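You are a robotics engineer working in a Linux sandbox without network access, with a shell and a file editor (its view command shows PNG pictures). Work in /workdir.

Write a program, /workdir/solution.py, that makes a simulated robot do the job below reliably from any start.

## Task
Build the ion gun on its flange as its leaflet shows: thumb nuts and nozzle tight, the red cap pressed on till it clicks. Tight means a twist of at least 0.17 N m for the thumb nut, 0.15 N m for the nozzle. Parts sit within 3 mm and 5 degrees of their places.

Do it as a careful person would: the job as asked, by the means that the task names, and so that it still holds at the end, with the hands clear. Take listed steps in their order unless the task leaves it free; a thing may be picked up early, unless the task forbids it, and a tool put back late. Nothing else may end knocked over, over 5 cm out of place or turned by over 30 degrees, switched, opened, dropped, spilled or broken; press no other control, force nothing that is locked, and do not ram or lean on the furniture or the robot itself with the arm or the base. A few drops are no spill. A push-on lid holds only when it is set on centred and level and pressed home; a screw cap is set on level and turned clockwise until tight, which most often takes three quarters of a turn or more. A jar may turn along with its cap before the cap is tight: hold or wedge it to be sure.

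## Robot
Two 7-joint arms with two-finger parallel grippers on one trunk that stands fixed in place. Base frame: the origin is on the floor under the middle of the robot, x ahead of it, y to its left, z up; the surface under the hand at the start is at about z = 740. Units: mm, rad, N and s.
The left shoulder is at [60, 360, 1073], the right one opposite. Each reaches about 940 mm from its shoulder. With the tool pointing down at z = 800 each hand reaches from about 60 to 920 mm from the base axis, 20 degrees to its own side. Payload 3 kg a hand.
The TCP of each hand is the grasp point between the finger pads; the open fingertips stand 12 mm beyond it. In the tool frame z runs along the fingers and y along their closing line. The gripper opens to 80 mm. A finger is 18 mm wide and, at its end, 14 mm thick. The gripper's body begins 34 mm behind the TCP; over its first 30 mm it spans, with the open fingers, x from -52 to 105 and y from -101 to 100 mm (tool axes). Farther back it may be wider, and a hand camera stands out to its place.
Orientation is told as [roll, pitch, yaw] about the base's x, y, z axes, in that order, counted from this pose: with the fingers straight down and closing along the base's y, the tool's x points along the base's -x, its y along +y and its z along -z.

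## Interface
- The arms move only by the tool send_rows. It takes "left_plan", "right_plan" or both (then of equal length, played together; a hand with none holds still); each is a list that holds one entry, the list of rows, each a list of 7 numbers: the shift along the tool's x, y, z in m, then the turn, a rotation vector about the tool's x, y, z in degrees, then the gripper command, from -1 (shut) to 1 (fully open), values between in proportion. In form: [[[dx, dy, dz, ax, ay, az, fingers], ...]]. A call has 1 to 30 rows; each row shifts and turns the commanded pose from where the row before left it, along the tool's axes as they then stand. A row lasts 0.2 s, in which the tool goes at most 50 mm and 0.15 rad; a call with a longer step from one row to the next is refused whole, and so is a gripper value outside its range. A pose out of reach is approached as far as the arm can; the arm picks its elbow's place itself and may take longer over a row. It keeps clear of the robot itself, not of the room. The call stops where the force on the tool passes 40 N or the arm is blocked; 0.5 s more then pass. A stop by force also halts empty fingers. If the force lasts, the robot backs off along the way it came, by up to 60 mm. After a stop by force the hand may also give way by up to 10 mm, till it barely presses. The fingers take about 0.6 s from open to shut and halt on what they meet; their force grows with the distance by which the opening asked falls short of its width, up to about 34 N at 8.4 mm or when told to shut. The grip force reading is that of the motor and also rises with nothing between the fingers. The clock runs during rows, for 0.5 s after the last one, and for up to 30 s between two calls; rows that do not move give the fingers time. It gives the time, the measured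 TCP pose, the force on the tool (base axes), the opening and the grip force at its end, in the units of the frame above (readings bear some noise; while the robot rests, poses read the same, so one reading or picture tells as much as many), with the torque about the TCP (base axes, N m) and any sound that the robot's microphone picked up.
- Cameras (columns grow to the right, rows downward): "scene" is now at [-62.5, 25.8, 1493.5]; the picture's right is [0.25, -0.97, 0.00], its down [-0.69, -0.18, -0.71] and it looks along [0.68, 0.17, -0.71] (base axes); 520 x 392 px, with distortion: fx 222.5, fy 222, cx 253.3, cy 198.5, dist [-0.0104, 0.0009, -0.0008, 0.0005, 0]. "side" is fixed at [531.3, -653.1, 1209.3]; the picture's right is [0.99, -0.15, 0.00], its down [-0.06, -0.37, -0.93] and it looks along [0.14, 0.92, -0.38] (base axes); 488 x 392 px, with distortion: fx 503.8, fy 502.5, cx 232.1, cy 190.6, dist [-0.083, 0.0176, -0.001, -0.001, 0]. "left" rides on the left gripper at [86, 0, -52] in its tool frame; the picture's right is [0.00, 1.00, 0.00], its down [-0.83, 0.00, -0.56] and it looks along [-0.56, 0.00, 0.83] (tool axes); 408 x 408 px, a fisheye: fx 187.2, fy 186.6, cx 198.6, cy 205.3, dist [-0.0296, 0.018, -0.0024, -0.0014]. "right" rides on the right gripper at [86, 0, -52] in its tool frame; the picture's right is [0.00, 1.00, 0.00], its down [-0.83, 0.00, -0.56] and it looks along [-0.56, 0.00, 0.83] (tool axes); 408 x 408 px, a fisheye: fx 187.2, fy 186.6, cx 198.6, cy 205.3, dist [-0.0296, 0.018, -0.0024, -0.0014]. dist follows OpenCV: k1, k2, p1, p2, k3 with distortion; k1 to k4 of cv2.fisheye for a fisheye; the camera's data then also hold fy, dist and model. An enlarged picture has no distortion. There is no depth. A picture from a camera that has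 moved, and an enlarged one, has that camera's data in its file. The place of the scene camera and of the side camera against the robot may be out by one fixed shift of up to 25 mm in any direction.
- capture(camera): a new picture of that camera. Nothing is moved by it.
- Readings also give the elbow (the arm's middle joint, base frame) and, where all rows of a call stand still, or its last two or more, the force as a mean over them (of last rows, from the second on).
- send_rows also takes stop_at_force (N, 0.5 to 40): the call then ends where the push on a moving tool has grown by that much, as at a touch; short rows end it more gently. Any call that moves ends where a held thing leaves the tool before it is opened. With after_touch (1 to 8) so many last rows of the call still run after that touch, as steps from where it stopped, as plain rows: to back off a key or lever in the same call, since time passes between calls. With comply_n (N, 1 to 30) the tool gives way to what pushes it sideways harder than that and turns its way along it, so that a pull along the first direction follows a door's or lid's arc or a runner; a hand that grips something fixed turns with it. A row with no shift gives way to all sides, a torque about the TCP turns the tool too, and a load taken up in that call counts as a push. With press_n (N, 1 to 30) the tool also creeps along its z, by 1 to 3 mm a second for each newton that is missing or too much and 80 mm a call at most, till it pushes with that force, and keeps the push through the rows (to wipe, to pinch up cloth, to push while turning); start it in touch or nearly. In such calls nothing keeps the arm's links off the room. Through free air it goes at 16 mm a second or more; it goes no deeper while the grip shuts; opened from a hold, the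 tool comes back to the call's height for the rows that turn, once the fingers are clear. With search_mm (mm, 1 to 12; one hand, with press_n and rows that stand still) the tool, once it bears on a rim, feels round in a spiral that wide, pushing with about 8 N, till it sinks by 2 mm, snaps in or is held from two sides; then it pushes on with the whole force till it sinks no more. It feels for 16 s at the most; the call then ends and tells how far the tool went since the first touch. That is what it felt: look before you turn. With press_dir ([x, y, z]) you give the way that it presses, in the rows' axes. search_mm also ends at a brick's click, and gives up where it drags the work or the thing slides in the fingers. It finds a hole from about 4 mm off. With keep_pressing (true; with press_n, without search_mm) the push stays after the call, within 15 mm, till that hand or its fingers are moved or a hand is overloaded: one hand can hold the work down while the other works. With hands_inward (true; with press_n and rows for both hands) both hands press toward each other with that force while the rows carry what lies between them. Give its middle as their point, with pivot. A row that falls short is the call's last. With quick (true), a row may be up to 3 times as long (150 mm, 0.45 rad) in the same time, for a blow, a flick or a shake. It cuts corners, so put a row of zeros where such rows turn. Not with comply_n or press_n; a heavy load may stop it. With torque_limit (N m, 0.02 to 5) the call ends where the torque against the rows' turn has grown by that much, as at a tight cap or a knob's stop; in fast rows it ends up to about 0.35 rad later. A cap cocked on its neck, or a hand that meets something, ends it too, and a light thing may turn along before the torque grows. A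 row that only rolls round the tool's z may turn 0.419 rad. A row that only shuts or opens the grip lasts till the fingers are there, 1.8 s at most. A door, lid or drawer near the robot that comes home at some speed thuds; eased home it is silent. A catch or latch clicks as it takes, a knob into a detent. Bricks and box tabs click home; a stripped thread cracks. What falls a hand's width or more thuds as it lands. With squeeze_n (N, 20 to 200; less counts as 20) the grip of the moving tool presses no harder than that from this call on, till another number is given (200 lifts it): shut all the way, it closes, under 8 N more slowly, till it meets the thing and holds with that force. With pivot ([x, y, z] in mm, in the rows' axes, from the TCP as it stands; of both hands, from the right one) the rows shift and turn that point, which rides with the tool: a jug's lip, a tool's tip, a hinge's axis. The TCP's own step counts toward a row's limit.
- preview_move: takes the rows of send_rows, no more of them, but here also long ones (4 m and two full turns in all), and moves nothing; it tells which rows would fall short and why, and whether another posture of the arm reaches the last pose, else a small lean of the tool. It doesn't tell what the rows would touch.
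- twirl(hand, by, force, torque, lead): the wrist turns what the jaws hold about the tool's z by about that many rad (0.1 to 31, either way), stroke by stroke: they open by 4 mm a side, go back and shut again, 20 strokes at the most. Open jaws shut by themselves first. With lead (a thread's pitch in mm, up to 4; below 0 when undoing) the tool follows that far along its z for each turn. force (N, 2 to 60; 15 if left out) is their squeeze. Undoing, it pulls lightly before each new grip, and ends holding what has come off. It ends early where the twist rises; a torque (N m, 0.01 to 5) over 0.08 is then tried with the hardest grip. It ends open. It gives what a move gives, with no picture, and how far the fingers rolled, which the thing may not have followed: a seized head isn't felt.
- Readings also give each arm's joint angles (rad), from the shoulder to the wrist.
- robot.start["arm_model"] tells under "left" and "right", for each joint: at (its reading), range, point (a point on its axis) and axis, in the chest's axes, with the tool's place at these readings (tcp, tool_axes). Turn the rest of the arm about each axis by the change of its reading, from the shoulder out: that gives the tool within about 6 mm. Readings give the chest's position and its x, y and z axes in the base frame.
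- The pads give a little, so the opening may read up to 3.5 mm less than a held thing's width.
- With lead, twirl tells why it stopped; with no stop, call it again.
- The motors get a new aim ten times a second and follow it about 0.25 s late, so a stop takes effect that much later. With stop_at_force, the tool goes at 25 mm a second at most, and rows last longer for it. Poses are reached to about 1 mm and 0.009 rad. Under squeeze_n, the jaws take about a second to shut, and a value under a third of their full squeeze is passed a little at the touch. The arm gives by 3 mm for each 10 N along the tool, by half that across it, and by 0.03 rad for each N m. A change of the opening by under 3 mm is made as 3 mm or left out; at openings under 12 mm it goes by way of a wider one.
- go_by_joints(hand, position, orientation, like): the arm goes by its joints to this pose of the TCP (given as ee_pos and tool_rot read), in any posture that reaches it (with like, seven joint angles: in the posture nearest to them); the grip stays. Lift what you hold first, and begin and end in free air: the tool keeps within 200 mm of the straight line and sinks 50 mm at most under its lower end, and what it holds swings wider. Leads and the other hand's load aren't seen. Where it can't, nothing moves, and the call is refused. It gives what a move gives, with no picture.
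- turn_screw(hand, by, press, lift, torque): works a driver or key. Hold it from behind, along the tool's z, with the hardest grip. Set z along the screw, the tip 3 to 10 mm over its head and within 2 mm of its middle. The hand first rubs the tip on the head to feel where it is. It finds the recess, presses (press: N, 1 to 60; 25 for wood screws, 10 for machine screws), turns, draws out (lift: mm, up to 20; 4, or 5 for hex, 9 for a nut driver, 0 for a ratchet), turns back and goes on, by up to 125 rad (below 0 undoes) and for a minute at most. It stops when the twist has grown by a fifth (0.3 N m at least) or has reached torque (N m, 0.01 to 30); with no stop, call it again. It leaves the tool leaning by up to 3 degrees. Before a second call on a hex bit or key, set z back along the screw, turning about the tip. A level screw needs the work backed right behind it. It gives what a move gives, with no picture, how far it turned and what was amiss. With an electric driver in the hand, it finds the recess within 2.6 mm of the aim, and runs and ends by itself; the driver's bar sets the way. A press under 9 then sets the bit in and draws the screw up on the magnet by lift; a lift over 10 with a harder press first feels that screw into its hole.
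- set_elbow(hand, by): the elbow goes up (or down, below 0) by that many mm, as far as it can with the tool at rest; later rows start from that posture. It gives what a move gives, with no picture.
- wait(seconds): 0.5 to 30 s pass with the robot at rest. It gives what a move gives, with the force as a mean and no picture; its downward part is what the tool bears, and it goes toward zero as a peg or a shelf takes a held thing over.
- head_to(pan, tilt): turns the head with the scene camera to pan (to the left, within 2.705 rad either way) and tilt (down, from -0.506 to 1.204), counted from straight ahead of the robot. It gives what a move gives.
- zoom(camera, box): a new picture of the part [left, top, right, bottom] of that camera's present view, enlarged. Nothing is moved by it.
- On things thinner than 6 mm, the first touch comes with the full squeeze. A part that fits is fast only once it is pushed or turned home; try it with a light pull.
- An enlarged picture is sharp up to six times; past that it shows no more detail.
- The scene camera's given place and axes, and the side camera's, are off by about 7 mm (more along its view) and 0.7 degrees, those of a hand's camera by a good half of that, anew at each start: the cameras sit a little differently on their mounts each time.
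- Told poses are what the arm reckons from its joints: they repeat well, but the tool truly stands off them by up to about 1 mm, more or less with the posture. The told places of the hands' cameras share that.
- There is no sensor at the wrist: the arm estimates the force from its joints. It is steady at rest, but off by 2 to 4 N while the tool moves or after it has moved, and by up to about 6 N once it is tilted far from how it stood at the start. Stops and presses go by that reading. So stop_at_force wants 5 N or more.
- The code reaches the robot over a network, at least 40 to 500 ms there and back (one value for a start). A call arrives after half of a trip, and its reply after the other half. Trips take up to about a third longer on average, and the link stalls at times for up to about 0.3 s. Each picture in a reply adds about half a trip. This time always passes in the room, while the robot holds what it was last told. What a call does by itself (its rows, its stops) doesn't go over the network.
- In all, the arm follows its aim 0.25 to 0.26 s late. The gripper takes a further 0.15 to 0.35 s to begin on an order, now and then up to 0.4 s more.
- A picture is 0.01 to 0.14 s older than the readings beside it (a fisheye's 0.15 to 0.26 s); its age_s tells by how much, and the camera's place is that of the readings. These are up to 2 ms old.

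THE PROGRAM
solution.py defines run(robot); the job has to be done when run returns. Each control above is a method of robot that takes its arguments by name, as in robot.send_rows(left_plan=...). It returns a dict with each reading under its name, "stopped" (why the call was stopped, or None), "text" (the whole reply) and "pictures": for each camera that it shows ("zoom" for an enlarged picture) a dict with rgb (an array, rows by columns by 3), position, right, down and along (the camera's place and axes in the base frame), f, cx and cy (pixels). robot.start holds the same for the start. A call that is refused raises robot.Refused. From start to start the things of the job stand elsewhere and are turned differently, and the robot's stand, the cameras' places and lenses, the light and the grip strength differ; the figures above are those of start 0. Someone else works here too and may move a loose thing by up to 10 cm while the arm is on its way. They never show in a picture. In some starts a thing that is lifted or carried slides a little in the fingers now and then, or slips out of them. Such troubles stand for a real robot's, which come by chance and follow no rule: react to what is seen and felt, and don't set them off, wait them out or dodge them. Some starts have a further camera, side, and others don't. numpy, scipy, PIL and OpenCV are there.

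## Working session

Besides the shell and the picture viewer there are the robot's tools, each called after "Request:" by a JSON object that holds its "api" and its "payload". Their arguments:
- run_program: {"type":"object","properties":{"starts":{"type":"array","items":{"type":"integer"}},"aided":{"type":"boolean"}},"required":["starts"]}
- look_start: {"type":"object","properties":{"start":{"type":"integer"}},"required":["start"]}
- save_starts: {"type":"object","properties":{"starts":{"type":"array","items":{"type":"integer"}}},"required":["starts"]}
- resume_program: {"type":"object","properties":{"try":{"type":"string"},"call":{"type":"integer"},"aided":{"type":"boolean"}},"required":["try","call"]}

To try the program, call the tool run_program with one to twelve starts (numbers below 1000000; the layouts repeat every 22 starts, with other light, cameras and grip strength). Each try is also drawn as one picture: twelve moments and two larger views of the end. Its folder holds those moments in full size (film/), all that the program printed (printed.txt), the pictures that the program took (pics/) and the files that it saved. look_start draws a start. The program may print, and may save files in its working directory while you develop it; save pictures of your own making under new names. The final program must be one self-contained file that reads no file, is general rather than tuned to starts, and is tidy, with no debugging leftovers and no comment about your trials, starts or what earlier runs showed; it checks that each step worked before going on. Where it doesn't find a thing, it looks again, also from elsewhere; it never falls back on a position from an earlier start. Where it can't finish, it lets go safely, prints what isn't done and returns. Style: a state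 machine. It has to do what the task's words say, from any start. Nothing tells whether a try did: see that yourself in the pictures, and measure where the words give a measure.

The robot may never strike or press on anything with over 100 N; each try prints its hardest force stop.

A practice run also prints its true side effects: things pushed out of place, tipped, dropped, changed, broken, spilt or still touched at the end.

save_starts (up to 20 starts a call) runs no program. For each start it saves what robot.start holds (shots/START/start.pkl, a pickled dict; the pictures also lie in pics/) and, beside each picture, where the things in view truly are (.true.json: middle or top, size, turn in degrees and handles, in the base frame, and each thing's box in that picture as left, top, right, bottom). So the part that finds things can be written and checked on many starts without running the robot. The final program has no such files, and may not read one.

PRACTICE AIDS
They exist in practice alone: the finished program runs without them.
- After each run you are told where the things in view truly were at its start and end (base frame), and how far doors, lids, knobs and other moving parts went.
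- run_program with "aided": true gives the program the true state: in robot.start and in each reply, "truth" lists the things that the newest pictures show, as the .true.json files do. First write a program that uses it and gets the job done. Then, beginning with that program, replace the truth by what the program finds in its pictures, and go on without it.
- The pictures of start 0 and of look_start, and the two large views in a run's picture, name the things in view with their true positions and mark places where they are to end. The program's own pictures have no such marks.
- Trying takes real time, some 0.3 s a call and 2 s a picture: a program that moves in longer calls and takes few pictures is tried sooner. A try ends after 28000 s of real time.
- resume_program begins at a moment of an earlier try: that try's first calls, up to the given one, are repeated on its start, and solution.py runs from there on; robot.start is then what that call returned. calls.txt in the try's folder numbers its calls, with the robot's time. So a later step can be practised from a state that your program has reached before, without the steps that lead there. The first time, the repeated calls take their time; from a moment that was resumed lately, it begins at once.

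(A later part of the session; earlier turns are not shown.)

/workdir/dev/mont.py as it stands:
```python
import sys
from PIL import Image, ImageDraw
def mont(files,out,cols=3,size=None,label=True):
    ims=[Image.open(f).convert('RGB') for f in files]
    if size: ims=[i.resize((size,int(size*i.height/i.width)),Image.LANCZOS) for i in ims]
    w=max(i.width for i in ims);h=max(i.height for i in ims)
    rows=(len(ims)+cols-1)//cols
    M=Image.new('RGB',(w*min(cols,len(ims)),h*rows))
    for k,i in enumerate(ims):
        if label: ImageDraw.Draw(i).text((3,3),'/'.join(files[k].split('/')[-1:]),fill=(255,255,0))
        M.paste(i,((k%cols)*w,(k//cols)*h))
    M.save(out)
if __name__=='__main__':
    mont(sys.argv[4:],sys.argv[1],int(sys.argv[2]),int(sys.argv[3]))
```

Request:
{"api": "run_program", "payload": {"starts": [100,101,102,103,104,105,106,107,108,109]}}

```text
start 100: the program ran to its end; ended at 1429 s after 812 calls; force stops 0; side effects: none; picture: runs/031_start100/film.png
truly, at the start (base frame, mm): ring magnet middle [598.0, 158.0, 753.0], turned 84.0 degrees; cathode middle [743.0, 383.0, 757.0], turned -160.0 degrees; long spacer middle [688.0, 174.0, 764.0], turned 21.0 degrees; long spacer middle [612.0, 202.0, 764.0], turned -37.0 degrees; long spacer middle [875.0, -99.0, 752.0], turned 118.0 degrees; anode plate middle [662.0, 414.0, 758.0], turned -76.0 degrees; medium spacer middle [581.0, 48.0, 748.0], turned 10.0 degrees; medium spacer middle [595.0, -38.0, 760.0], turned 110.0 degrees; medium spacer middle [785.0, -103.0, 760.0], turned 54.0 degrees; extractor plate middle [834.0, 325.0, 758.0], turned -96.0 degrees; short spacer middle [591.0, -91.0, 758.0], turned -172.0 degrees; short spacer middle [685.0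, -86.0, 758.0], turned -42.0 degrees; short spacer middle [747.0, -198.0, 758.0], turned -134.0 degrees; front plate middle [817.0, 206.0, 758.0], turned -96.0 degrees; aperture insert middle [761.0, 289.0, 759.0], turned 105.0 degrees; thumb nut middle [816.0, -239.0, 750.0], turned -167.0 degrees
truly, at the end (base frame, mm): ring magnet middle [735.0, 90.0, 775.0], turned 144.0 degrees; cathode middle [734.0, 90.0, 785.0], turned -164.0 degrees; long spacer middle [772.0, 85.0, 782.0], turned -22.0 degrees; long spacer middle [720.0, 124.0, 782.0], turned -43.0 degrees; long spacer middle [712.0, 59.0, 782.0], turned 9.0 degrees; anode plate middle [710.0, 336.0, 759.0], turned -87.0 degrees; medium spacer middle [581.0, 48.0, 748.0], turned 10.0 degrees; medium spacer middle [595.0, -38.0, 760.0], turned 110.0 degrees; medium spacer middle [785.0, -103.0, 760.0], turned 54.0 degrees; extractor plate middle [834.0, 325.0, 758.0], turned -96.0 degrees; short spacer middle [591.0, -91.0, 758.0], turned -172.0 degrees; short spacer middle [685.0, -86.0, 758.0], turned -42.0 degrees; short spacer middle [747.0, -198.0, 758.0], turned -134.0 degrees; front plate middle [817.0, 206.0, 758.0], turned -96.0 degrees; aperture insert middle [761.0, 289.0, 759.0], turned 105.0 degrees; thumb nut middle [816.0, -239.0, 750.0], turned -167.0 degrees
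Fitted: ring magnet
Fitted: cathode
Fitted: long spacer
Fitted: long spacer
Fitted: long spacer
Setback: the spot for setting down is no longer free
Setback: the spot for setting down is no longer free
Setback: the spot for setting down is no longer free
Setback: the spot for setting down is no longer free
Setback: the spot for setting down is no longer free
Setback: the spot for setting down is no longer free
Setback: the spot for setting down is no longer free
Setback: the spot for setting down is no longer free
Setback: the spot for setting down is no longer free
Setback: the spot for setting down is no longer free
Setback: the spot for setting down is no longer free
Setback: the spot for setting down is no longer free
Setback: the spot for setting down is no longer free
Setback: the spot for setting down is no longer free
Not done: anode plate
Not done: medium spacer
Not done: medium spacer
Not done: medium spacer
Not done: extractor plate
Not done: short spacer
Not done: short spacer
Not done: short spacer
Not done: front plate
Not done: thumb nut
Not done: thumb nut
Not done: thumb nut
Not done: aperture insert
Not done: nozzle
Not done: red cap

start 101: the program ran to its end; ended at 1607 s after 1077 calls; force stops 0; side effects: none; picture: runs/031_start101/film.png
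truly, at the start (base frame, mm): ring magnet middle [772.0, 375.0, 745.0], turned -98.0 degrees; cathode middle [641.0, 373.0, 745.0], turned -142.0 degrees; long spacer middle [620.0, -19.0, 764.0], turned -108.0 degrees; long spacer middle [569.0, -174.0, 752.0], turned 17.0 degrees; long spacer middle [804.0, -58.0, 764.0], turned -92.0 degrees; anode plate middle [663.0, 242.0, 759.0], turned 113.0 degrees; medium spacer middle [608.0, -120.0, 760.0], turned 13.0 degrees; medium spacer middle [768.0, -114.0, 760.0], turned 58.0 degrees; medium spacer middle [802.0, -106.0, 760.0], turned -92.0 degrees; extractor plate middle [804.0, 293.0, 758.0], turned -92.0 degrees; short spacer middle [874.0, -265.0, 746.0], turned -81.0 degrees; short spacer middle [777.0, -161.0, 758.0], turned 121.0 degrees; short spacer middle [827.0, -176.0, 758.0], turned -60.0 degrees; front plate middle [795.0, 173.0, 758.0], turned -92.0 degrees; aperture insert middle [586.0, 310.0, 747.0], turned 17.0 degrees; thumb nut middle [671.0, -208.0, 762.0], turned 123.0 degrees
truly, at the end (base frame, mm): ring magnet middle [722.0, 50.0, 775.0], turned -71.0 degrees; cathode middle [722.0, 50.0, 785.0], turned -112.0 degrees; long spacer middle [760.0, 48.0, 782.0], turned -109.0 degrees; long spacer middle [701.0, 18.0, 782.0], turned 10.0 degrees; long spacer middle [705.0, 84.0, 782.0], turned -107.0 degrees; anode plate middle [717.0, 42.0, 801.0], turned 147.0 degrees; medium spacer middle [760.0, 48.0, 804.0], turned 9.0 degrees; medium spacer middle [701.0, 19.0, 804.0], turned 54.0 degrees; medium spacer middle [704.0, 83.0, 804.0], turned -93.0 degrees; extractor plate middle [731.0, 49.0, 819.0], turned -93.0 degrees; short spacer middle [701.0, 18.0, 821.0], turned -126.0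 degrees; short spacer middle [760.0, 48.0, 821.0], turned 44.0 degrees; short spacer middle [705.0, 84.0, 821.0], turned -63.0 degrees; front plate middle [731.0, 49.0, 834.0], turned -93.0 degrees; aperture insert middle [722.0, 49.0, 842.0], turned -47.0 degrees; thumb nut middle [760.0, 48.0, 840.0], turned 23.0 degrees
Fitted: ring magnet
Fitted: cathode
Fitted: long spacer
Fitted: long spacer
Fitted: long spacer
Fitted: anode plate
Fitted: medium spacer
Fitted: medium spacer
Fitted: medium spacer
Fitted: extractor plate
Fitted: short spacer
Fitted: short spacer
Fitted: short spacer
Fitted: front plate
Setback: the left hand was stopped: stopped in row 4 (left hand): the held thing left the tool; the commanded pose is now the measured one
The thumb nut has slipped out of the fingers.
Fitted: thumb nut
Fitted: thumb nut
Fitted: thumb nut
Fitted: aperture insert
Fitted: nozzle
Fitted: red cap
The ion gun is built.

start 102: the program ran to its end; ended at 1554 s after 943 calls; force stops 0; side effects: none; picture: runs/031_start102/film.png
truly, at the start (base frame, mm): ring magnet middle [561.0, 325.0, 757.0], turned -116.0 degrees; cathode middle [692.0, 191.0, 757.0], turned 179.0 degrees; long spacer middle [610.0, 62.0, 764.0], turned 110.0 degrees; long spacer middle [623.0, -25.0, 764.0], turned 60.0 degrees; long spacer middle [821.0, -83.0, 764.0], turned 11.0 degrees; anode plate middle [640.0, 315.0, 759.0], turned -174.0 degrees; medium spacer middle [576.0, -36.0, 760.0], turned 8.0 degrees; medium spacer middle [547.0, 2.0, 746.0], turned -117.0 degrees; medium spacer middle [788.0, -81.0, 760.0], turned -88.0 degrees; extractor plate middle [762.0, 317.0, 758.0], turned -88.0 degrees; short spacer middle [591.0, -203.0, 758.0], turned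 -97.0 degrees; short spacer middle [603.0, -290.0, 746.0], turned -39.0 degrees; short spacer middle [853.0, -142.0, 746.0], turned -161.0 degrees; front plate middle [762.0, 197.0, 758.0], turned -88.0 degrees; aperture insert middle [713.0, 389.0, 747.0], turned 54.0 degrees; thumb nut middle [864.0, -242.0, 750.0], turned -45.0 degrees
truly, at the end (base frame, mm): ring magnet middle [697.0, 69.0, 775.0], turned -71.0 degrees; cathode middle [697.0, 69.0, 785.0], turned -105.0 degrees; long spacer middle [676.0, 102.0, 782.0], turned 110.0 degrees; long spacer middle [735.0, 70.0, 782.0], turned 61.0 degrees; long spacer middle [678.0, 35.0, 782.0], turned 23.0 degrees; anode plate middle [692.0, 61.0, 801.0], turned 151.0 degrees; medium spacer middle [734.0, 69.0, 804.0], turned 9.0 degrees; medium spacer middle [678.0, 35.0, 804.0], turned -179.0 degrees; medium spacer middle [676.0, 102.0, 804.0], turned -102.0 degrees; extractor plate middle [706.0, 69.0, 818.0], turned -89.0 degrees; short spacer middle [734.0, 69.0, 821.0], turned -93.0 degrees; short spacer middle [677.0, 102.0, 821.0], turned -38.0 degrees; short spacer middle [678.0, 36.0, 821.0], turned -133.0 degrees; front plate middle [706.0, 69.0, 834.0], turned -89.0 degrees; aperture insert middle [696.0, 69.0, 842.0], turned 86.0 degrees; thumb nut middle [678.0, 36.0, 840.0], turned -88.0 degrees
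Fitted: ring magnet
Fitted: cathode
Fitted: long spacer
Fitted: long spacer
Fitted: long spacer
Fitted: anode plate
Fitted: medium spacer
Fitted: medium spacer
Fitted: medium spacer
Fitted: extractor plate
Fitted: short spacer
Fitted: short spacer
Fitted: short spacer
Fitted: front plate
Fitted: thumb nut
Fitted: thumb nut
Fitted: thumb nut
Fitted: aperture insert
Fitted: nozzle
Fitted: red cap
The ion gun is built.

start 103: the program ran to its end; ended at 1709 s after 1152 calls; force stops 0; side effects: none; picture: runs/031_start103/film.png
truly, at the start (base frame, mm): ring magnet middle [534.0, 398.0, 753.0], turned -132.0 degrees; cathode middle [628.0, -1.0, 757.0], turned -8.0 degrees; long spacer middle [542.0, 214.0, 752.0], turned 131.0 degrees; long spacer middle [545.0, 98.0, 746.0], turned -84.0 degrees; long spacer middle [866.0, -11.0, 752.0], turned 0.0 degrees; anode plate middle [561.0, 307.0, 759.0], turned -153.0 degrees; medium spacer middle [613.0, 162.0, 760.0], turned -103.0 degrees; medium spacer middle [629.0, 35.0, 760.0], turned -10.0 degrees; medium spacer middle [844.0, -47.0, 760.0], turned -4.0 degrees; extractor plate middle [753.0, 376.0, 758.0], turned -84.0 degrees; short spacer middle [699.0, -261.0, 746.0], turned -125.0 degrees; front plate middle [761.0, 256.0, 758.0], turned -84.0 degrees; aperture insert middle [646.0, 284.0, 759.0], turned -106.0 degrees; thumb nut middle [630.0, -229.0, 750.0], turned 155.0 degrees; thumb nut middle [696.0, -157.0, 762.0], turned 154.0 degrees; thumb nut middle [644.0, -122.0, 762.0], turned -23.0 degrees
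truly, at the end (base frame, mm): ring magnet middle [704.0, 125.0, 775.0], turned 146.0 degrees; cathode middle [704.0, 124.0, 785.0], turned 42.0 degrees; long spacer middle [741.0, 127.0, 782.0], turned 142.0 degrees; long spacer middle [687.0, 90.0, 782.0], turned 65.0 degrees; long spacer middle [683.0, 155.0, 782.0], turned -19.0 degrees; anode plate middle [700.0, 116.0, 801.0], turned 154.0 degrees; medium spacer middle [688.0, 90.0, 804.0], turned -143.0 degrees; medium spacer middle [742.0, 128.0, 804.0], turned -65.0 degrees; medium spacer middle [683.0, 155.0, 804.0], turned 15.0 degrees; extractor plate middle [714.0, 125.0, 818.0], turned -85.0 degrees; short spacer middle [687.0, 90.0, 821.0], turned 22.0 degrees; short spacer middle [682.0, 156.0, 821.0], turned -134.0 degrees; front plate middle [713.0, 124.0, 834.0], turned -86.0 degrees; aperture insert middle [704.0, 124.0, 842.0], turned -86.0 degrees; thumb nut middle [688.0, 90.0, 840.0], turned 98.0 degrees; thumb nut middle [682.0, 156.0, 840.0], turned 48.0 degrees
Fitted: ring magnet
Fitted: cathode
Fitted: long spacer
Fitted: long spacer
Fitted: long spacer
Fitted: anode plate
Fitted: medium spacer
Setback: the medium spacer is not seen where it was
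Fitted: medium spacer
Fitted: medium spacer
Fitted: extractor plate
Setback: the short spacer did not go on
Fitted: short spacer
Fitted: short spacer
Fitted: short spacer
Fitted: front plate
Fitted: thumb nut
Fitted: thumb nut
Fitted: thumb nut
Fitted: aperture insert
Fitted: nozzle
Fitted: red cap
The ion gun is built.

start 104: the program ran to its end; ended at 1508 s after 1069 calls; force stops 0; side effects: none; picture: runs/031_start104/film.png
truly, at the start (base frame, mm): ring magnet middle [610.0, 231.0, 745.0], turned 27.0 degrees; cathode middle [740.0, 157.0, 757.0], turned -162.0 degrees; long spacer middle [584.0, 75.0, 746.0], turned 82.0 degrees; long spacer middle [580.0, -74.0, 752.0], turned 82.0 degrees; long spacer middle [813.0, -68.0, 764.0], turned -96.0 degrees; anode plate middle [706.0, 361.0, 760.0], turned 128.0 degrees; medium spacer middle [660.0, 79.0, 760.0], turned -150.0 degrees; medium spacer middle [596.0, -41.0, 760.0], turned -89.0 degrees; medium spacer middle [887.0, -126.0, 748.0], turned 176.0 degrees; extractor plate middle [841.0, 281.0, 758.0], turned -96.0 degrees; short spacer middle [673.0, -195.0, 758.0], turned -32.0 degrees; short spacer middle [759.0, -337.0, 746.0], turned -45.0 degrees; short spacer middle [582.0, -324.0, 746.0], turned 102.0 degrees; front plate middle [823.0, 163.0, 758.0], turned -96.0 degrees; aperture insert middle [839.0, 387.0, 747.0], turned 95.0 degrees; thumb nut middle [675.0, -307.0, 750.0], turned 94.0 degrees
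truly, at the end (base frame, mm): ring magnet middle [740.0, 46.0, 775.0], turned -41.0 degrees; cathode middle [739.0, 47.0, 785.0], turned 175.0 degrees; long spacer middle [717.0, 16.0, 782.0], turned -84.0 degrees; long spacer middle [725.0, 81.0, 782.0], turned 71.0 degrees; long spacer middle [777.0, 41.0, 782.0], turned -113.0 degrees; anode plate middle [734.0, 38.0, 801.0], turned 142.0 degrees; medium spacer middle [777.0, 41.0, 804.0], turned -161.0 degrees; medium spacer middle [716.0, 17.0, 804.0], turned -98.0 degrees; medium spacer middle [725.0, 81.0, 804.0], turned 161.0 degrees; extractor plate middle [750.0, 46.0, 818.0], turned -98.0 degrees; short spacer middle [777.0, 42.0, 821.0], turned -80.0 degrees; short spacer middle [716.0, 16.0, 821.0], turned -38.0 degrees; short spacer middle [726.0, 81.0, 821.0], turned 94.0 degrees; front plate middle [750.0, 45.0, 834.0], turned -98.0 degrees; aperture insert middle [740.0, 47.0, 842.0], turned -140.0 degrees; thumb nut middle [777.0, 41.0, 840.0], turned 8.0 degrees
Fitted: ring magnet
Fitted: cathode
Fitted: long spacer
Fitted: long spacer
Fitted: long spacer
Fitted: anode plate
Fitted: medium spacer
Fitted: medium spacer
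Fitted: medium spacer
Fitted: extractor plate
Fitted: short spacer
Fitted: short spacer
Setback: the short spacer did not go on
Fitted: short spacer
Fitted: front plate
Fitted: thumb nut
Fitted: thumb nut
Fitted: thumb nut
Fitted: aperture insert
Fitted: nozzle
Fitted: red cap
The ion gun is built.

start 105: the program ran to its end; ended at 1447 s after 1027 calls; force stops 0; side effects: none; picture: runs/031_start105/film.png
truly, at the start (base frame, mm): ring magnet middle [611.0, 269.0, 754.0], turned 85.0 degrees; cathode middle [629.0, 189.0, 757.0], turned -94.0 degrees; long spacer middle [568.0, -157.0, 752.0], turned -45.0 degrees; long spacer middle [643.0, -53.0, 764.0], turned -41.0 degrees; long spacer middle [875.0, -191.0, 752.0], turned -14.0 degrees; anode plate middle [701.0, 262.0, 759.0], turned -96.0 degrees; medium spacer middle [559.0, -206.0, 748.0], turned -101.0 degrees; medium spacer middle [557.0, -21.0, 748.0], turned -51.0 degrees; medium spacer middle [797.0, -147.0, 760.0], turned -96.0 degrees; extractor plate middle [825.0, 250.0, 758.0], turned -96.0 degrees; short spacer middle [692.0, -226.0, 758.0], turned 42.0 degrees; short spacer middle [866.0, -313.0, 746.0], turned 62.0 degrees; short spacer middle [747.0, -382.0, 746.0], turned -138.0 degrees; front plate middle [606.0, 65.0, 758.0], turned -157.0 degrees; aperture insert middle [745.0, 184.0, 759.0], turned 28.0 degrees; thumb nut middle [661.0, -299.0, 750.0], turned -124.0 degrees
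truly, at the end (base frame, mm): ring magnet middle [728.0, 14.0, 775.0], turned -66.0 degrees; cathode middle [728.0, 14.0, 785.0], turned -132.0 degrees; long spacer middle [713.0, 49.0, 782.0], turned -62.0 degrees; long spacer middle [766.0, 9.0, 782.0], turned -43.0 degrees; long spacer middle [705.0, -16.0, 782.0], turned 42.0 degrees; anode plate middle [737.0, 13.0, 801.0], turned -97.0 degrees; medium spacer middle [713.0, 49.0, 804.0], turned -135.0 degrees; medium spacer middle [705.0, -17.0, 804.0], turned -140.0 degrees; medium spacer middle [765.0, 10.0, 804.0], turned -103.0 degrees; extractor plate middle [737.0, 13.0, 818.0], turned -97.0 degrees; short spacer middle [765.0, 9.0, 821.0], turned 52.0 degrees; short spacer middle [704.0, -17.0, 821.0], turned 141.0 degrees; short spacer middle [712.0, 48.0, 821.0], turned -130.0 degrees; front plate middle [721.0, 6.0, 834.0], turned 143.0 degrees; aperture insert middle [727.0, 14.0, 842.0], turned 21.0 degrees; thumb nut middle [713.0, 49.0, 840.0], turned 149.0 degrees
Fitted: ring magnet
Fitted: cathode
Setback: the long spacer is not seen where it was
Fitted: long spacer
Fitted: long spacer
Fitted: long spacer
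Fitted: anode plate
Fitted: medium spacer
Fitted: medium spacer
Fitted: medium spacer
Fitted: extractor plate
Fitted: short spacer
Fitted: short spacer
Fitted: short spacer
Fitted: front plate
Fitted: thumb nut
Fitted: thumb nut
Fitted: thumb nut
Fitted: aperture insert
Fitted: nozzle
Fitted: red cap
The ion gun is built.

start 106: the program ran to its end; ended at 1755 s after 1269 calls; force stops 0; side effects: none; picture: runs/031_start106/film.png
truly, at the start (base frame, mm): ring magnet middle [595.0, 50.0, 757.0], turned 164.0 degrees; cathode middle [568.0, -42.0, 749.0], turned 84.0 degrees; long spacer middle [592.0, 162.0, 752.0], turned -35.0 degrees; long spacer middle [679.0, -70.0, 764.0], turned -123.0 degrees; long spacer middle [843.0, -80.0, 764.0], turned 115.0 degrees; anode plate middle [701.0, 370.0, 759.0], turned 24.0 degrees; medium spacer middle [709.0, -61.0, 760.0], turned -103.0 degrees; medium spacer middle [659.0, 15.0, 760.0], turned 103.0 degrees; medium spacer middle [799.0, -78.0, 760.0], turned -96.0 degrees; extractor plate middle [830.0, 319.0, 758.0], turned -96.0 degrees; short spacer middle [840.0, -148.0, 758.0], turned 18.0 degrees; short spacer middle [734.0, -246.0, 746.0], turned -154.0 degrees; short spacer middle [714.0, -97.0, 758.0], turned -59.0 degrees; front plate middle [813.0, 200.0, 758.0], turned -96.0 degrees; aperture insert middle [591.0, 207.0, 747.0], turned -160.0 degrees; thumb nut middle [797.0, -273.0, 750.0], turned -130.0 degrees
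truly, at the end (base frame, mm): ring magnet middle [731.0, 83.0, 775.0], turned 157.0 degrees; cathode middle [731.0, 83.0, 785.0], turned 167.0 degrees; long spacer middle [716.0, 118.0, 782.0], turned -41.0 degrees; long spacer middle [768.0, 78.0, 782.0], turned -105.0 degrees; long spacer middle [707.0, 53.0, 782.0], turned 94.0 degrees; anode plate middle [728.0, 92.0, 801.0], turned 23.0 degrees; medium spacer middle [768.0, 78.0, 804.0], turned -82.0 degrees; medium spacer middle [716.0, 118.0, 804.0], turned 111.0 degrees; medium spacer middle [708.0, 52.0, 804.0], turned -106.0 degrees; extractor plate middle [740.0, 82.0, 818.0], turned -97.0 degrees; short spacer middle [708.0, 52.0, 821.0], turned -43.0 degrees; short spacer middle [716.0, 118.0, 821.0], turned 145.0 degrees; short spacer middle [768.0, 79.0, 821.0], turned -71.0 degrees; front plate middle [740.0, 82.0, 834.0], turned -97.0 degrees; aperture insert middle [731.0, 83.0, 842.0], turned 150.0 degrees; thumb nut middle [708.0, 53.0, 840.0], turned 175.0 degrees
Fitted: ring magnet
Fitted: cathode
Fitted: long spacer
Fitted: long spacer
Fitted: long spacer
Fitted: anode plate
Fitted: medium spacer
Fitted: medium spacer
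Fitted: medium spacer
Fitted: extractor plate
Setback: the short spacer is not seen where it was
Fitted: short spacer
Fitted: short spacer
Fitted: short spacer
Fitted: front plate
Fitted: thumb nut
Fitted: thumb nut
Fitted: thumb nut
Fitted: aperture insert
Setback: the left hand was stopped: stopped in row 4 (left hand): the held thing left the tool; the commanded pose is now the measured one
The nozzle has slipped out of the fingers.
Setback: the left hand was stopped: stopped in row 5 (left hand): the held thing left the tool; the commanded pose is now the measured one
The nozzle has slipped out of the fingers.
Setback: the left hand was stopped: stopped in row 4 (left hand): the held thing left the tool; the commanded pose is now the measured one
The nozzle has slipped out of the fingers.
Fitted: nozzle
Setback: the left hand was stopped: stopped in row 5 (left hand): the held thing left the tool; the commanded pose is now the measured one
The red cap has slipped out of the fingers.
Fitted: red cap
The ion gun is built.

start 107: the program ran to its end; ended at 1592 s after 1097 calls; force stops 0; side effects: none; picture: runs/031_start107/film.png
truly, at the start (base frame, mm): ring magnet middle [666.0, 240.0, 757.0], turned 33.0 degrees; cathode middle [555.0, -37.0, 745.0], turned 32.0 degrees; long spacer middle [630.0, 55.0, 764.0], turned -9.0 degrees; long spacer middle [565.0, 11.0, 752.0], turned -176.0 degrees; long spacer middle [794.0, 23.0, 764.0], turned -89.0 degrees; anode plate middle [661.0, 415.0, 759.0], turned -171.0 degrees; medium spacer middle [566.0, -98.0, 748.0], turned -86.0 degrees; medium spacer middle [664.0, 301.0, 760.0], turned -9.0 degrees; medium spacer middle [838.0, -27.0, 760.0], turned 121.0 degrees; extractor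 plate middle [778.0, 373.0, 758.0], turned -89.0 degrees; short spacer middle [598.0, -102.0, 758.0], turned 141.0 degrees; short spacer middle [680.0, -268.0, 746.0], turned 174.0 degrees; short spacer middle [691.0, -190.0, 746.0], turned 43.0 degrees; front plate middle [775.0, 253.0, 758.0], turned -89.0 degrees; aperture insert middle [598.0, 342.0, 759.0], turned 110.0 degrees; thumb nut middle [737.0, -226.0, 750.0], turned -3.0 degrees
truly, at the end (base frame, mm): ring magnet middle [707.0, 127.0, 775.0], turned 32.0 degrees; cathode middle [707.0, 127.0, 785.0], turned -134.0 degrees; long spacer middle [744.0, 127.0, 782.0], turned -2.0 degrees; long spacer middle [688.0, 94.0, 782.0], turned -177.0 degrees; long spacer middle [688.0, 159.0, 782.0], turned -136.0 degrees; anode plate middle [702.0, 119.0, 801.0], turned 150.0 degrees; medium spacer middle [687.0, 160.0, 804.0], turned -117.0 degrees; medium spacer middle [745.0, 127.0, 804.0], turned -22.0 degrees; medium spacer middle [688.0, 93.0, 804.0], turned 106.0 degrees; extractor plate middle [716.0, 127.0, 819.0], turned -89.0 degrees; short spacer middle [745.0, 127.0, 821.0], turned 141.0 degrees; short spacer middle [688.0, 160.0, 821.0], turned -141.0 degrees; short spacer middle [688.0, 93.0, 821.0], turned 13.0 degrees; front plate middle [717.0, 127.0, 834.0], turned -90.0 degrees; aperture insert middle [707.0, 127.0, 842.0], turned 111.0 degrees; thumb nut middle [687.0, 159.0, 840.0], turned -20.0 degrees
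Fitted: ring magnet
Fitted: cathode
Fitted: long spacer
Fitted: long spacer
Fitted: long spacer
Fitted: anode plate
Fitted: medium spacer
Fitted: medium spacer
Fitted: medium spacer
Fitted: extractor plate
Fitted: short spacer
Fitted: short spacer
Fitted: short spacer
Fitted: front plate
Fitted: thumb nut
Fitted: thumb nut
Fitted: thumb nut
Fitted: aperture insert
Fitted: nozzle
Fitted: red cap
The ion gun is built.

start 108: the program ran to its end; ended at 1831 s after 1073 calls; force stops 0; side effects: none; picture: runs/031_start108/film.png
truly, at the start (base frame, mm): ring magnet middle [616.0, 121.0, 757.0], turned 152.0 degrees; cathode middle [576.0, 206.0, 745.0], turned -108.0 degrees; long spacer middle [646.0, -3.0, 764.0], turned -7.0 degrees; long spacer middle [541.0, 26.0, 746.0], turned 95.0 degrees; long spacer middle [858.0, -45.0, 746.0], turned -97.0 degrees; anode plate middle [638.0, 385.0, 759.0], turned -160.0 degrees; medium spacer middle [553.0, 13.0, 748.0], turned 147.0 degrees; medium spacer middle [613.0, 62.0, 760.0], turned -120.0 degrees; medium spacer middle [760.0, -49.0, 760.0], turned -132.0 degrees; extractor plate middle [818.0, 374.0, 758.0], turned -97.0 degrees; short spacer middle [600.0, -109.0, 758.0], turned -180.0 degrees; short spacer middle [620.0, -222.0, 746.0], turned -165.0 degrees; short spacer middle [564.0, -42.0, 758.0], turned 66.0 degrees; front plate middle [799.0, 256.0, 758.0], turned -97.0 degrees; aperture insert middle [735.0, 444.0, 759.0], turned -121.0 degrees; thumb nut middle [800.0, -196.0, 750.0], turned 54.0 degrees
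truly, at the end (base frame, mm): ring magnet middle [714.0, 140.0, 775.0], turned 99.0 degrees; cathode middle [714.0, 141.0, 785.0], turned 3.0 degrees; long spacer middle [751.0, 134.0, 782.0], turned -1.0 degrees; long spacer middle [700.0, 175.0, 782.0], turned -54.0 degrees; long spacer middle [690.0, 110.0, 782.0], turned 171.0 degrees; anode plate middle [708.0, 133.0, 801.0], turned 142.0 degrees; medium spacer middle [690.0, 111.0, 804.0], turned 146.0 degrees; medium spacer middle [700.0, 176.0, 804.0], turned -128.0 degrees; medium spacer middle [751.0, 134.0, 804.0], turned -165.0 degrees; extractor plate middle [723.0, 139.0, 818.0], turned -98.0 degrees; short spacer middle [751.0, 135.0, 821.0], turned 172.0 degrees; short spacer middle [690.0, 111.0, 821.0], turned -174.0 degrees; short spacer middle [700.0, 175.0, 821.0], turned 56.0 degrees; front plate middle [724.0, 138.0, 834.0], turned -99.0 degrees; aperture insert middle [714.0, 140.0, 842.0], turned -130.0 degrees; thumb nut middle [690.0, 110.0, 840.0], turned -5.0 degrees
Fitted: ring magnet
Fitted: cathode
Fitted: long spacer
Fitted: long spacer
Fitted: long spacer
Fitted: anode plate
Fitted: medium spacer
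Fitted: medium spacer
Fitted: medium spacer
Fitted: extractor plate
Fitted: short spacer
Fitted: short spacer
Fitted: short spacer
Fitted: front plate
Fitted: thumb nut
Fitted: thumb nut
Fitted: thumb nut
Fitted: aperture insert
Fitted: nozzle
Fitted: red cap
The ion gun is built.

start 109: the program ran to its end; ended at 1524 s after 1042 calls; force stops 0; side effects: none; picture: runs/031_start109/film.png
truly, at the start (base frame, mm): ring magnet middle [577.0, -76.0, 757.0], turned -39.0 degrees; cathode middle [561.0, 332.0, 749.0], turned 76.0 degrees; long spacer middle [638.0, 220.0, 764.0], turned 157.0 degrees; long spacer middle [656.0, -99.0, 764.0], turned -176.0 degrees; long spacer middle [834.0, -120.0, 752.0], turned -111.0 degrees; anode plate middle [674.0, 360.0, 759.0], turned -27.0 degrees; medium spacer middle [539.0, 31.0, 746.0], turned -97.0 degrees; medium spacer middle [711.0, -102.0, 760.0], turned -20.0 degrees; medium spacer middle [790.0, -101.0, 760.0], turned -73.0 degrees; extractor plate middle [783.0, 307.0, 758.0], turned -93.0 degrees; short spacer middle [650.0, -304.0, 746.0], turned 40.0 degrees; short spacer middle [560.0, -156.0, 758.0], turned 175.0 degrees; short spacer middle [761.0, -181.0, 758.0], turned -141.0 degrees; front plate middle [772.0, 187.0, 758.0], turned -93.0 degrees; aperture insert middle [577.0, 270.0, 759.0], turned 120.0 degrees; thumb nut middle [598.0, -272.0, 750.0], turned -73.0 degrees
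truly, at the end (base frame, mm): ring magnet middle [696.0, 67.0, 775.0], turned -99.0 degrees; cathode middle [696.0, 67.0, 785.0], turned 26.0 degrees; long spacer middle [679.0, 100.0, 782.0], turned 153.0 degrees; long spacer middle [734.0, 64.0, 782.0], turned -176.0 degrees; long spacer middle [675.0, 34.0, 782.0], turned -173.0 degrees; anode plate middle [692.0, 75.0, 801.0], turned 26.0 degrees; medium spacer middle [674.0, 35.0, 804.0], turned -152.0 degrees; medium spacer middle [733.0, 64.0, 804.0], turned -25.0 degrees; medium spacer middle [679.0, 101.0, 804.0], turned -77.0 degrees; extractor plate middle [706.0, 66.0, 819.0], turned -94.0 degrees; short spacer middle [675.0, 34.0, 821.0], turned 36.0 degrees; short spacer middle [734.0, 64.0, 821.0], turned 174.0 degrees; short spacer middle [679.0, 100.0, 821.0], turned -144.0 degrees; front plate middle [706.0, 65.0, 834.0], turned -94.0 degrees; aperture insert middle [696.0, 66.0, 842.0], turned 102.0 degrees; thumb nut middle [679.0, 100.0, 840.0], turned -110.0 degrees
Fitted: ring magnet
Fitted: cathode
Fitted: long spacer
Fitted: long spacer
Fitted: long spacer
Fitted: anode plate
Fitted: medium spacer
Fitted: medium spacer
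Fitted: medium spacer
Setback: the left hand was stopped: stopped in row 3 (left hand): the held thing left the tool; the commanded pose is now the measured one
The extractor plate has slipped out of the fingers.
Fitted: extractor plate
Fitted: short spacer
Fitted: short spacer
Fitted: short spacer
Fitted: front plate
Fitted: thumb nut
Fitted: thumb nut
Fitted: thumb nut
Fitted: aperture insert
Fitted: nozzle
The red cap is not home yet.
Fitted: red cap
The ion gun is built.
```

```bash
cd /workdir; awk 'NR>=300 && NR<=460{printf "%s:%s:%.1f ", $1,substr($4,1,4),$2-p} {p=$2}' runs/031_start100/calls.txt; echo;  awk 'NR>=760{printf "%s:%s:%.1f ", $1,substr($4,1,4),$2-p} {p=$2}' runs/031_start100/calls.txt; echo; ls runs/031_start100/pics | grep png | tr '\n' ' '; cat src/b_shapes.py | sed -n 100,221p
```

```text
300:send:1.8 301:zoom:0.5 302:prev:0.9 303:send:4.2 304:prev:0.5 305:send:2.6 306:zoom:0.5 307:prev:0.8 308:send:4.2 309:zoom:0.5 310:prev:0.8 311:send:3.0 312:zoom:0.5 313:prev:5.9 314:prev:0.5 315:send:3.4 316:zoom:0.5 317:send:3.0 318:send:2.1 319:send:1.8 320:send:2.0 321:prev:0.5 322:send:2.0 323:zoom:0.5 324:send:1.9 325:prev:0.5 326:send:2.0 327:send:2.0 328:send:2.4 329:send:1.6 330:send:1.8 331:send:2.0 332:prev:0.6 333:send:1.8 334:zoom:0.5 335:prev:0.8 336:send:2.3 337:zoom:0.5 338:prev:0.7 339:send:3.6 340:zoom:0.5 341:prev:5.4 342:send:1.8 343:zoom:0.5 344:prev:0.8 345:send:4.2 346:zoom:0.5 347:prev:0.8 348:send:3.0 349:zoom:0.5 350:prev:5.9 351:prev:0.6 352:send:3.0 353:zoom:0.5 354:send:2.9 355:send:2.2 356:send:1.8 357:send:2.0 358:prev:0.5 359:send:2.0 360:zoom:0.5 361:send:1.9 362:prev:0.5 363:send:2.0 364:send:2.0 365:send:2.4 366:send:1.9 367:send:1.8 368:send:2.0 369:prev:0.6 370:send:1.8 371:zoom:0.5 372:prev:0.7 373:send:2.3 374:zoom:0.5 375:prev:0.8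 376:send:3.6 377:zoom:0.5 378:prev:5.9 379:send:1.8 380:zoom:0.5 381:prev:0.8 382:send:4.2 383:zoom:0.5 384:prev:0.8 385:send:3.0 386:zoom:0.5 387:prev:6.0 388:prev:0.5 389:send:3.1 390:zoom:0.5 391:send:2.9 392:send:2.1 393:send:1.8 394:send:2.0 395:prev:0.5 396:send:2.0 397:zoom:0.5 398:send:1.9 399:prev:0.5 400:send:2.0 401:send:2.0 402:send:2.4 403:send:2.3 404:send:1.8 405:send:2.0 406:prev:0.6 407:send:1.8 408:zoom:0.5 409:prev:0.7 410:send:2.2 411:zoom:0.5 412:prev:0.8 413:send:3.6 414:zoom:0.5 415:prev:6.0 416:send:1.8 417:zoom:0.5 418:prev:0.8 419:send:4.2 420:zoom:0.5 421:prev:0.8 422:send:3.0 423:zoom:0.6 424:prev:6.1 425:prev:0.5 426:send:2.9 427:zoom:0.5 428:send:3.0 429:send:2.1 430:send:1.8 431:send:2.1 432:prev:0.4 433:send:2.0 434:zoom:0.6 435:send:1.9 436:prev:0.5 437:send:2.0 438:send:2.0 439:send:2.4 440:send:1.9 441:send:1.8 442:send:2.0 443:prev:0.6 444:send:1.8 445:zoom:0.5 446:prev:0.8 447:send:2.2 448:zoom:0.5 449:prev:0.8 450:send:3.6 451:zoom:0.5 452:prev:8.3 453:send:1.8 454:zoom:0.5 455:prev:0.8 456:send:4.2 457:zoom:0.5 458:prev:0.7 459:send:3.1 460:zoom:0.5 
760:zoom:0.5 761:send:3.0 762:send:2.1 763:send:1.8 764:send:2.0 765:prev:0.5 766:send:2.0 767:zoom:0.5 768:send:1.9 769:prev:0.5 770:send:2.0 771:send:2.0 772:send:2.5 773:send:1.6 774:send:1.8 775:send:2.0 776:prev:0.5 777:send:1.9 778:zoom:0.5 779:prev:0.8 780:send:2.1 781:zoom:0.6 782:prev:0.7 783:send:3.7 784:zoom:0.5 785:prev:5.9 786:send:2.6 787:zoom:0.5 788:prev:0.8 789:send:4.9 790:zoom:0.5 791:prev:0.8 792:send:3.0 793:zoom:0.5 794:prev:6.2 795:prev:0.5 796:send:3.0 797:zoom:0.5 798:send:3.0 799:send:2.1 800:send:1.9 801:send:2.0 802:prev:0.5 803:send:2.0 804:zoom:0.5 805:send:7.3 806:send:1.6 807:send:1.6 808:send:1.8 809:send:2.0 810:prev:0.5 811:send:3.8 812:go_b:5.4 
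000_left.png 000_right.png 000_scene.png 000_side.png 006_zoom.png 007_zoom.png 008_zoom.png 009_zoom.png 013_zoom.png 014_zoom.png 015_zoom.png 016_zoom.png 020_zoom.png 021_zoom.png 022_zoom.png 023_zoom.png 027_zoom.png 028_zoom.png 029_zoom.png 030_zoom.png 036_zoom.png 037_zoom.png 039_zoom.png 040_zoom.png 043_zoom.png 045_zoom.png 046_zoom.png 047_zoom.png 051_zoom.png 052_zoom.png 053_zoom.png 054_zoom.png 058_zoom.png 059_zoom.png 060_zoom.png 061_zoom.png 065_zoom.png 069_zoom.png 073_zoom.png 077_zoom.png 080_zoom.png 084_zoom.png 087_zoom.png 091_zoom.png 097_zoom.png 101_zoom.png 105_zoom.png 108_zoom.png 112_zoom.png 115_zoom.png 119_zoom.png 122_zoom.png 126_zoom.png 129_zoom.png 133_zoom.png 138_zoom.png 146_zoom.png 155_zoom.png 158_zoom.png 162_zoom.png 166_zoom.png 174_zoom.png 176_zoom.png 184_zoom.png 187_zoom.png 191_zoom.png 194_zoom.png 199_zoom.png 206_zoom.png 208_zoom.png 216_zoom.png 220_zoom.png 223_zoom.png 226_zoom.png 231_zoom.png 238_zoom.png 240_zoom.png 248_zoom.png 251_zoom.png 254_zoom.png 258_zoom.png 262_zoom.png 270_zoom.png 272_zoom.png 279_zoom.png 285_zoom.png 288_zoom.png 291_zoom.png 298_zoom.png 305_zoom.png 314_zoom.png 317_zoom.png 320_zoom.png 324_zoom.png 332_zoom.png 334_zoom.png 341_zoom.png 347_zoom.png 350_zoom.png 353_zoom.png 357_zoom.png 365_zoom.png 376_zoom.png 379_zoom.png 383_zoom.png 386_zoom.png 389_zoom.png 392_zoom.png 396_zoom.png 404_zoom.png 415_zoom.png 418_zoom.png 422_zoom.png 425_zoom.png 428_zoom.png 431_zoom.png 435_zoom.png 443_zoom.png 454_zoom.png 457_zoom.png 460_zoom.png 464_zoom.png 467_zoom.png 470_zoom.png 474_zoom.png 481_zoom.png 493_zoom.png 496_zoom.png 499_zoom.png 502_zoom.png 505_zoom.png 509_zoom.png 513_zoom.png 520_zoom.png 531_zoom.png 535_zoom.png 538_zoom.png 541_zoom.png 544_zoom.png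 547_zoom.png 551_zoom.png 559_zoom.png 570_zoom.png 573_zoom.png 576_zoom.png 579_zoom.png 582_zoom.png 585_zoom.png 590_zoom.png 597_zoom.png 608_zoom.png 611_zoom.png 614_zoom.png 618_zoom.png 621_zoom.png 624_zoom.png 628_zoom.png 635_zoom.png 646_zoom.png 650_zoom.png 653_zoom.png 656_zoom.png 659_zoom.png 662_zoom.png 666_zoom.png 673_zoom.png 685_zoom.png 688_zoom.png 691_zoom.png 694_zoom.png 697_zoom.png 700_zoom.png 704_zoom.png 711_zoom.png 723_zoom.png 726_zoom.png 729_zoom.png 732_zoom.png 735_zoom.png 738_zoom.png 742_zoom.png 750_zoom.png 761_zoom.png 764_zoom.png 767_zoom.png 770_zoom.png 773_zoom.png 776_zoom.png 780_zoom.png 788_zoom.png 799_zoom.png 802_zoom.png 805_zoom.png 808_zoom.png 811_zoom.png 814_zoom.png 818_zoom.png 826_zoom.png 837_zoom.png 840_zoom.png 843_zoom.png 846_zoom.png 849_zoom.png 852_zoom.png 856_zoom.png 864_zoom.png         return points[seen], tangents[seen]


@dataclass(eq=False)
class Kind:
    name: str
    colour: str
    shape: Shape
    grip: tuple                 # radius, bottom and top of the band that the fingers take
    either_way: bool = False    # may go in upside down
    plate: bool = False


ROD_CIRCLE, ROD_RADIUS, ROD_TOP = 38.0, 2.86, 71.1
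ROD_ANGLES = (0.0, 120 * DEG, -120 * DEG)
RODS = [polar(ROD_CIRCLE, angle)[:2] for angle in ROD_ANGLES]
PIN_TOP, POST, POST_TOP = 16.2, (-42.4, 0.0), 12.8
FLANGE_HEIGHT, MAT_HEIGHT = 18.0, 12.0


def spacer(name, colour, height):
    shape = Shape([tube(7, 0, height)], [circle(3.35, 0.3), circle(3.35, height - 0.3)])
    return Kind(name, colour, shape, (6.7, 0, height), either_way=True)


def plate(name, colour, thickness, boss, bore, height):
    tubes = [tube(29, 0, thickness), tube(boss, thickness, height)] + [tube(10.5, 0, thickness, at) for at in RODS]
    marks = [circle(bore, height)] + [circle(3.35, thickness, at) for at in RODS]
    necks = [tube(12, 0, thickness, at * 29 / ROD_CIRCLE) for at in RODS]
    return Kind(name, colour, Shape(tubes, marks, 1.2, fillets=necks), (boss, thickness, height), plate=True)


MAGNET = Kind("ring magnet", "black", Shape([tube(14.9, 0, 10)], [circle(4.2, 0), circle(4.2, 10)]),
              (14.5, 0, 10), either_way=True)
CATHODE = Kind("cathode", "grey", Shape([tube(9, 0, 10)], [circle(3.6, 0), circle(9, 7.5)]), (8.75, 0, 10))
LONG = spacer("long spacer", "grey", 24)
MEDIUM = spacer("medium spacer", "pink", 16)
SHORT = spacer("short spacer", "brown", 13)
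ANODE = plate("anode plate", "copper", 2.4, 16.9, 10.9, 14)
EXTRACTOR = plate("extractor plate", "black", 2.4, 13, 5.7, 12)
FRONT = plate("front plate", "grey", 2.4, 9.85, 6.65, 12)
NUT = Kind("thumb nut", "brass", Shape([tube(7, 0, 10.3), tube(12.45, 10.3, 20)], [circle(3.1, 0), circle(3.1, 20)]),
           (12.25, 10, 20))
INSERT = Kind("aperture insert", "brass", Shape([tube(6.4, 0, 5), tube(8.45, 5, 15)], [circle(1, 0), circle(1, 15)]),
              (8.3, 5, 15))
NOZZLE = Kind("nozzle", "grey", Shape([tube(13.45, 0, 29.7), tube(13.45, 29.7, 35, top=5.5)],
                                      [circle(10.3, 0), circle(13.45, 17.5), circle(3.8, 35)],
                                      fillets=[tube(6, 34, 35)]), (13, 0, 30))
CAP = Kind("red cap", "red", Shape([tube(6.85, 0, 13.9), tube(6.85, 13.9, 14.8, top=5.9)],
                                   [circle(3.3, 0), circle(6.85, 9.3)], bevel=0), (6.65, 0, 14.5))

HOLES = [polar(46.2, angle * DEG) for angle in (30, -30, 60, -60, 150, -150)]
FLANGE = Shape([tube(ROD_RADIUS, 56, ROD_TOP - 1.2, at) for at in RODS],
               [circle(3.9, 0, at) for at in HOLES] + [circle(2, ROD_TOP, at) for at in RODS],
               plain=[tube(56, -FLANGE_HEIGHT, 0), tube(ROD_RADIUS, 0, PIN_TOP), tube(6.4, 0, 5, POST),
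                      tube(ROD_RADIUS, 5, POST_TOP, POST)] + [tube(ROD_RADIUS, 0, 56, at) for at in RODS],
               fillets=[tube(4, 0, ROD_TOP, at) for at in RODS], bevel=0)

GUN = Shape([tube(58, -FLANGE_HEIGHT, 85)])      # the room that the finished gun takes up

# The kit's mat in the flange's frame: its outline, its label, and the blocks, ring and pegs that stand on it.
MAT = rectangle(-134.5, 134.5, -310, 310, -FLANGE_HEIGHT)
LABEL = rectangle(-130, -117, 180, 289.5, -FLANGE_HEIGHT)
FITTINGS = Shape([tube(64, -FLANGE_HEIGHT, -4), tube(10.7, -FLANGE_HEIGHT, -11.5, (-94.5, 154.7))]
                 + [tube(2.7, -FLANGE_HEIGHT, -13, at) for at in product((-84.2, 1.2, 86.3), (-105, -153, -201))])


@dataclass(eq=False)
class Seat:
    """A part's place in the gun, and how it may be held on the way in. Heights are over the flange."""
    kind: Kind
    at: np.ndarray
    home: float                 # of the part's foot, when it is fitted
    entry: float                # of its foot, where it first meets its mate
    tips: tuple                 # heights of the fingertips over its foot
    lowest: float = 0.0         # how low the fingertips can go before the hand meets the rods
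    pitches: tuple = (0.0,)     # of the tool, in degrees
    offsets: tuple = (0.0, 2.5, -2.5)   # of the pads from the part's axis
    driven: float = 0.0         # the last of its way, over which it is screwed or pressed
    twist: float = 0.0          # the least torque, if it is screwed on
    clicks: bool = False


CENTRE = np.zeros(2)
BETWEEN_RODS = dict(tips=(3.0, 4.5), lowest=11.0, pitches=(-8, -10, -6), offsets=(0.0, 1.5, -1.5))
LEAFLET = (
    [Seat(MAGNET, CENTRE, 0, PIN_TOP, **BETWEEN_RODS), Seat(CATHODE, CENTRE, 10, PIN_TOP, **BETWEEN_RODS)]
    + [Seat(LONG, at, 0, ROD_TOP, (14, 17), lowest=27) for at in RODS] + [Seat(ANODE, CENTRE, 24, ROD_TOP, (5,))]
    + [Seat(MEDIUM, at, 26.4, ROD_TOP, (5, 8)) for at in RODS] + [Seat(EXTRACTOR, CENTRE, 42.4, ROD_TOP, (4.7,))]
    + [Seat(SHORT, at, 44.8, ROD_TOP, (4, 6.5)) for at in RODS] + [Seat(FRONT, CENTRE, 57.8, ROD_TOP, (4,))]
    + [Seat(NUT, at, 60.2, ROD_TOP, (12.5, 14), offsets=(0,), driven=6, twist=0.17) for at in RODS]
    + [Seat(INSERT, CENTRE, 64.8, 69.8, (7, 9), offsets=(0, 4, -4)),
       Seat(NOZZLE, CENTRE, 61.8, 69.8, (22,), offsets=(0,), driven=3, twist=0.15),
       Seat(CAP, np.array(POST), 5, POST_TOP, (2.5, 4.5), pitches=(-30, -33, 45, 48), driven=1.4, clicks=True)])


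@dataclass(eq=False)
class Thing:
    kind: Kind
    frame: Frame
    score: float = 0.0      # how much of the pictures it explains
    match: float = 0.0      # the share of its edges that the pictures show
    inspected: bool = False
    failures: int = 0       # tries at taking it that came to nothing
    turns_left: int = 3     # quarter turns to stand it up, as reckoned when it was set down

    @property
    def middle(self):
        return self.frame(self.kind.shape.middle)

    @property
    def skin(self):
        return self.frame(self.kind.shape.skin)

    def contains(self, points):
        """Whether any of the points lies inside it."""
        local = self.frame.local(points)
        r0, r1, z0, z1, x, y = self.kind.shape.tubes.T[..., None]
        inside = np.hypot(local[:, 0] - x, local[:, 1] - y) < np.maximum(r0, r1)
        return bool((inside & (local[:, 2] > z0 - 1) & (local[:, 2] < z1 + 1)).any())
```

```bash
cd /workdir/runs/031_start100/pics; python3 ../../../dev/mont.py /tmp/m.png 4 340 357_zoom.png 365_zoom.png 404_zoom.png 443_zoom.png 864_zoom.png 376_zoom.png 379_zoom.png 383_zoom.png; cat 365_zoom.json 864_zoom.json; grep -n "zoom" ../calls.txt | sed -n 100,112p
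```

```text
{"position": [700.2, 411.7, 981.5], "right": [1.0, -0.0012, 0.0017], "down": [-0.0019, -0.9078, 0.4193], "along": [0.001, -0.4193, -0.9078], "f": 611.9, "cx": 204.0, "cy": 278.9, "age_s": 0.201}{"position": [700.3, 410.3, 987.4], "right": [1.0, -0.0032, 0.0023], "down": [-0.0038, -0.9363, 0.3513], "along": [0.0011, -0.3513, -0.9363], "f": 636.9, "cx": 204.3, "cy": 236.3, "age_s": 0.187}337:337 563.9 s zoom
340:340 568.7 s zoom
343:343 576.4 s zoom
346:346 581.9 s zoom
349:349 586.2 s zoom
353:353 596.2 s zoom
360:360 608.1 s zoom
371:371 625.5 s zoom
374:374 629.0 s zoom
377:377 633.9 s zoom
380:380 642.1 s zoom
383:383 647.6 s zoom
386:386 651.9 s zoom
```

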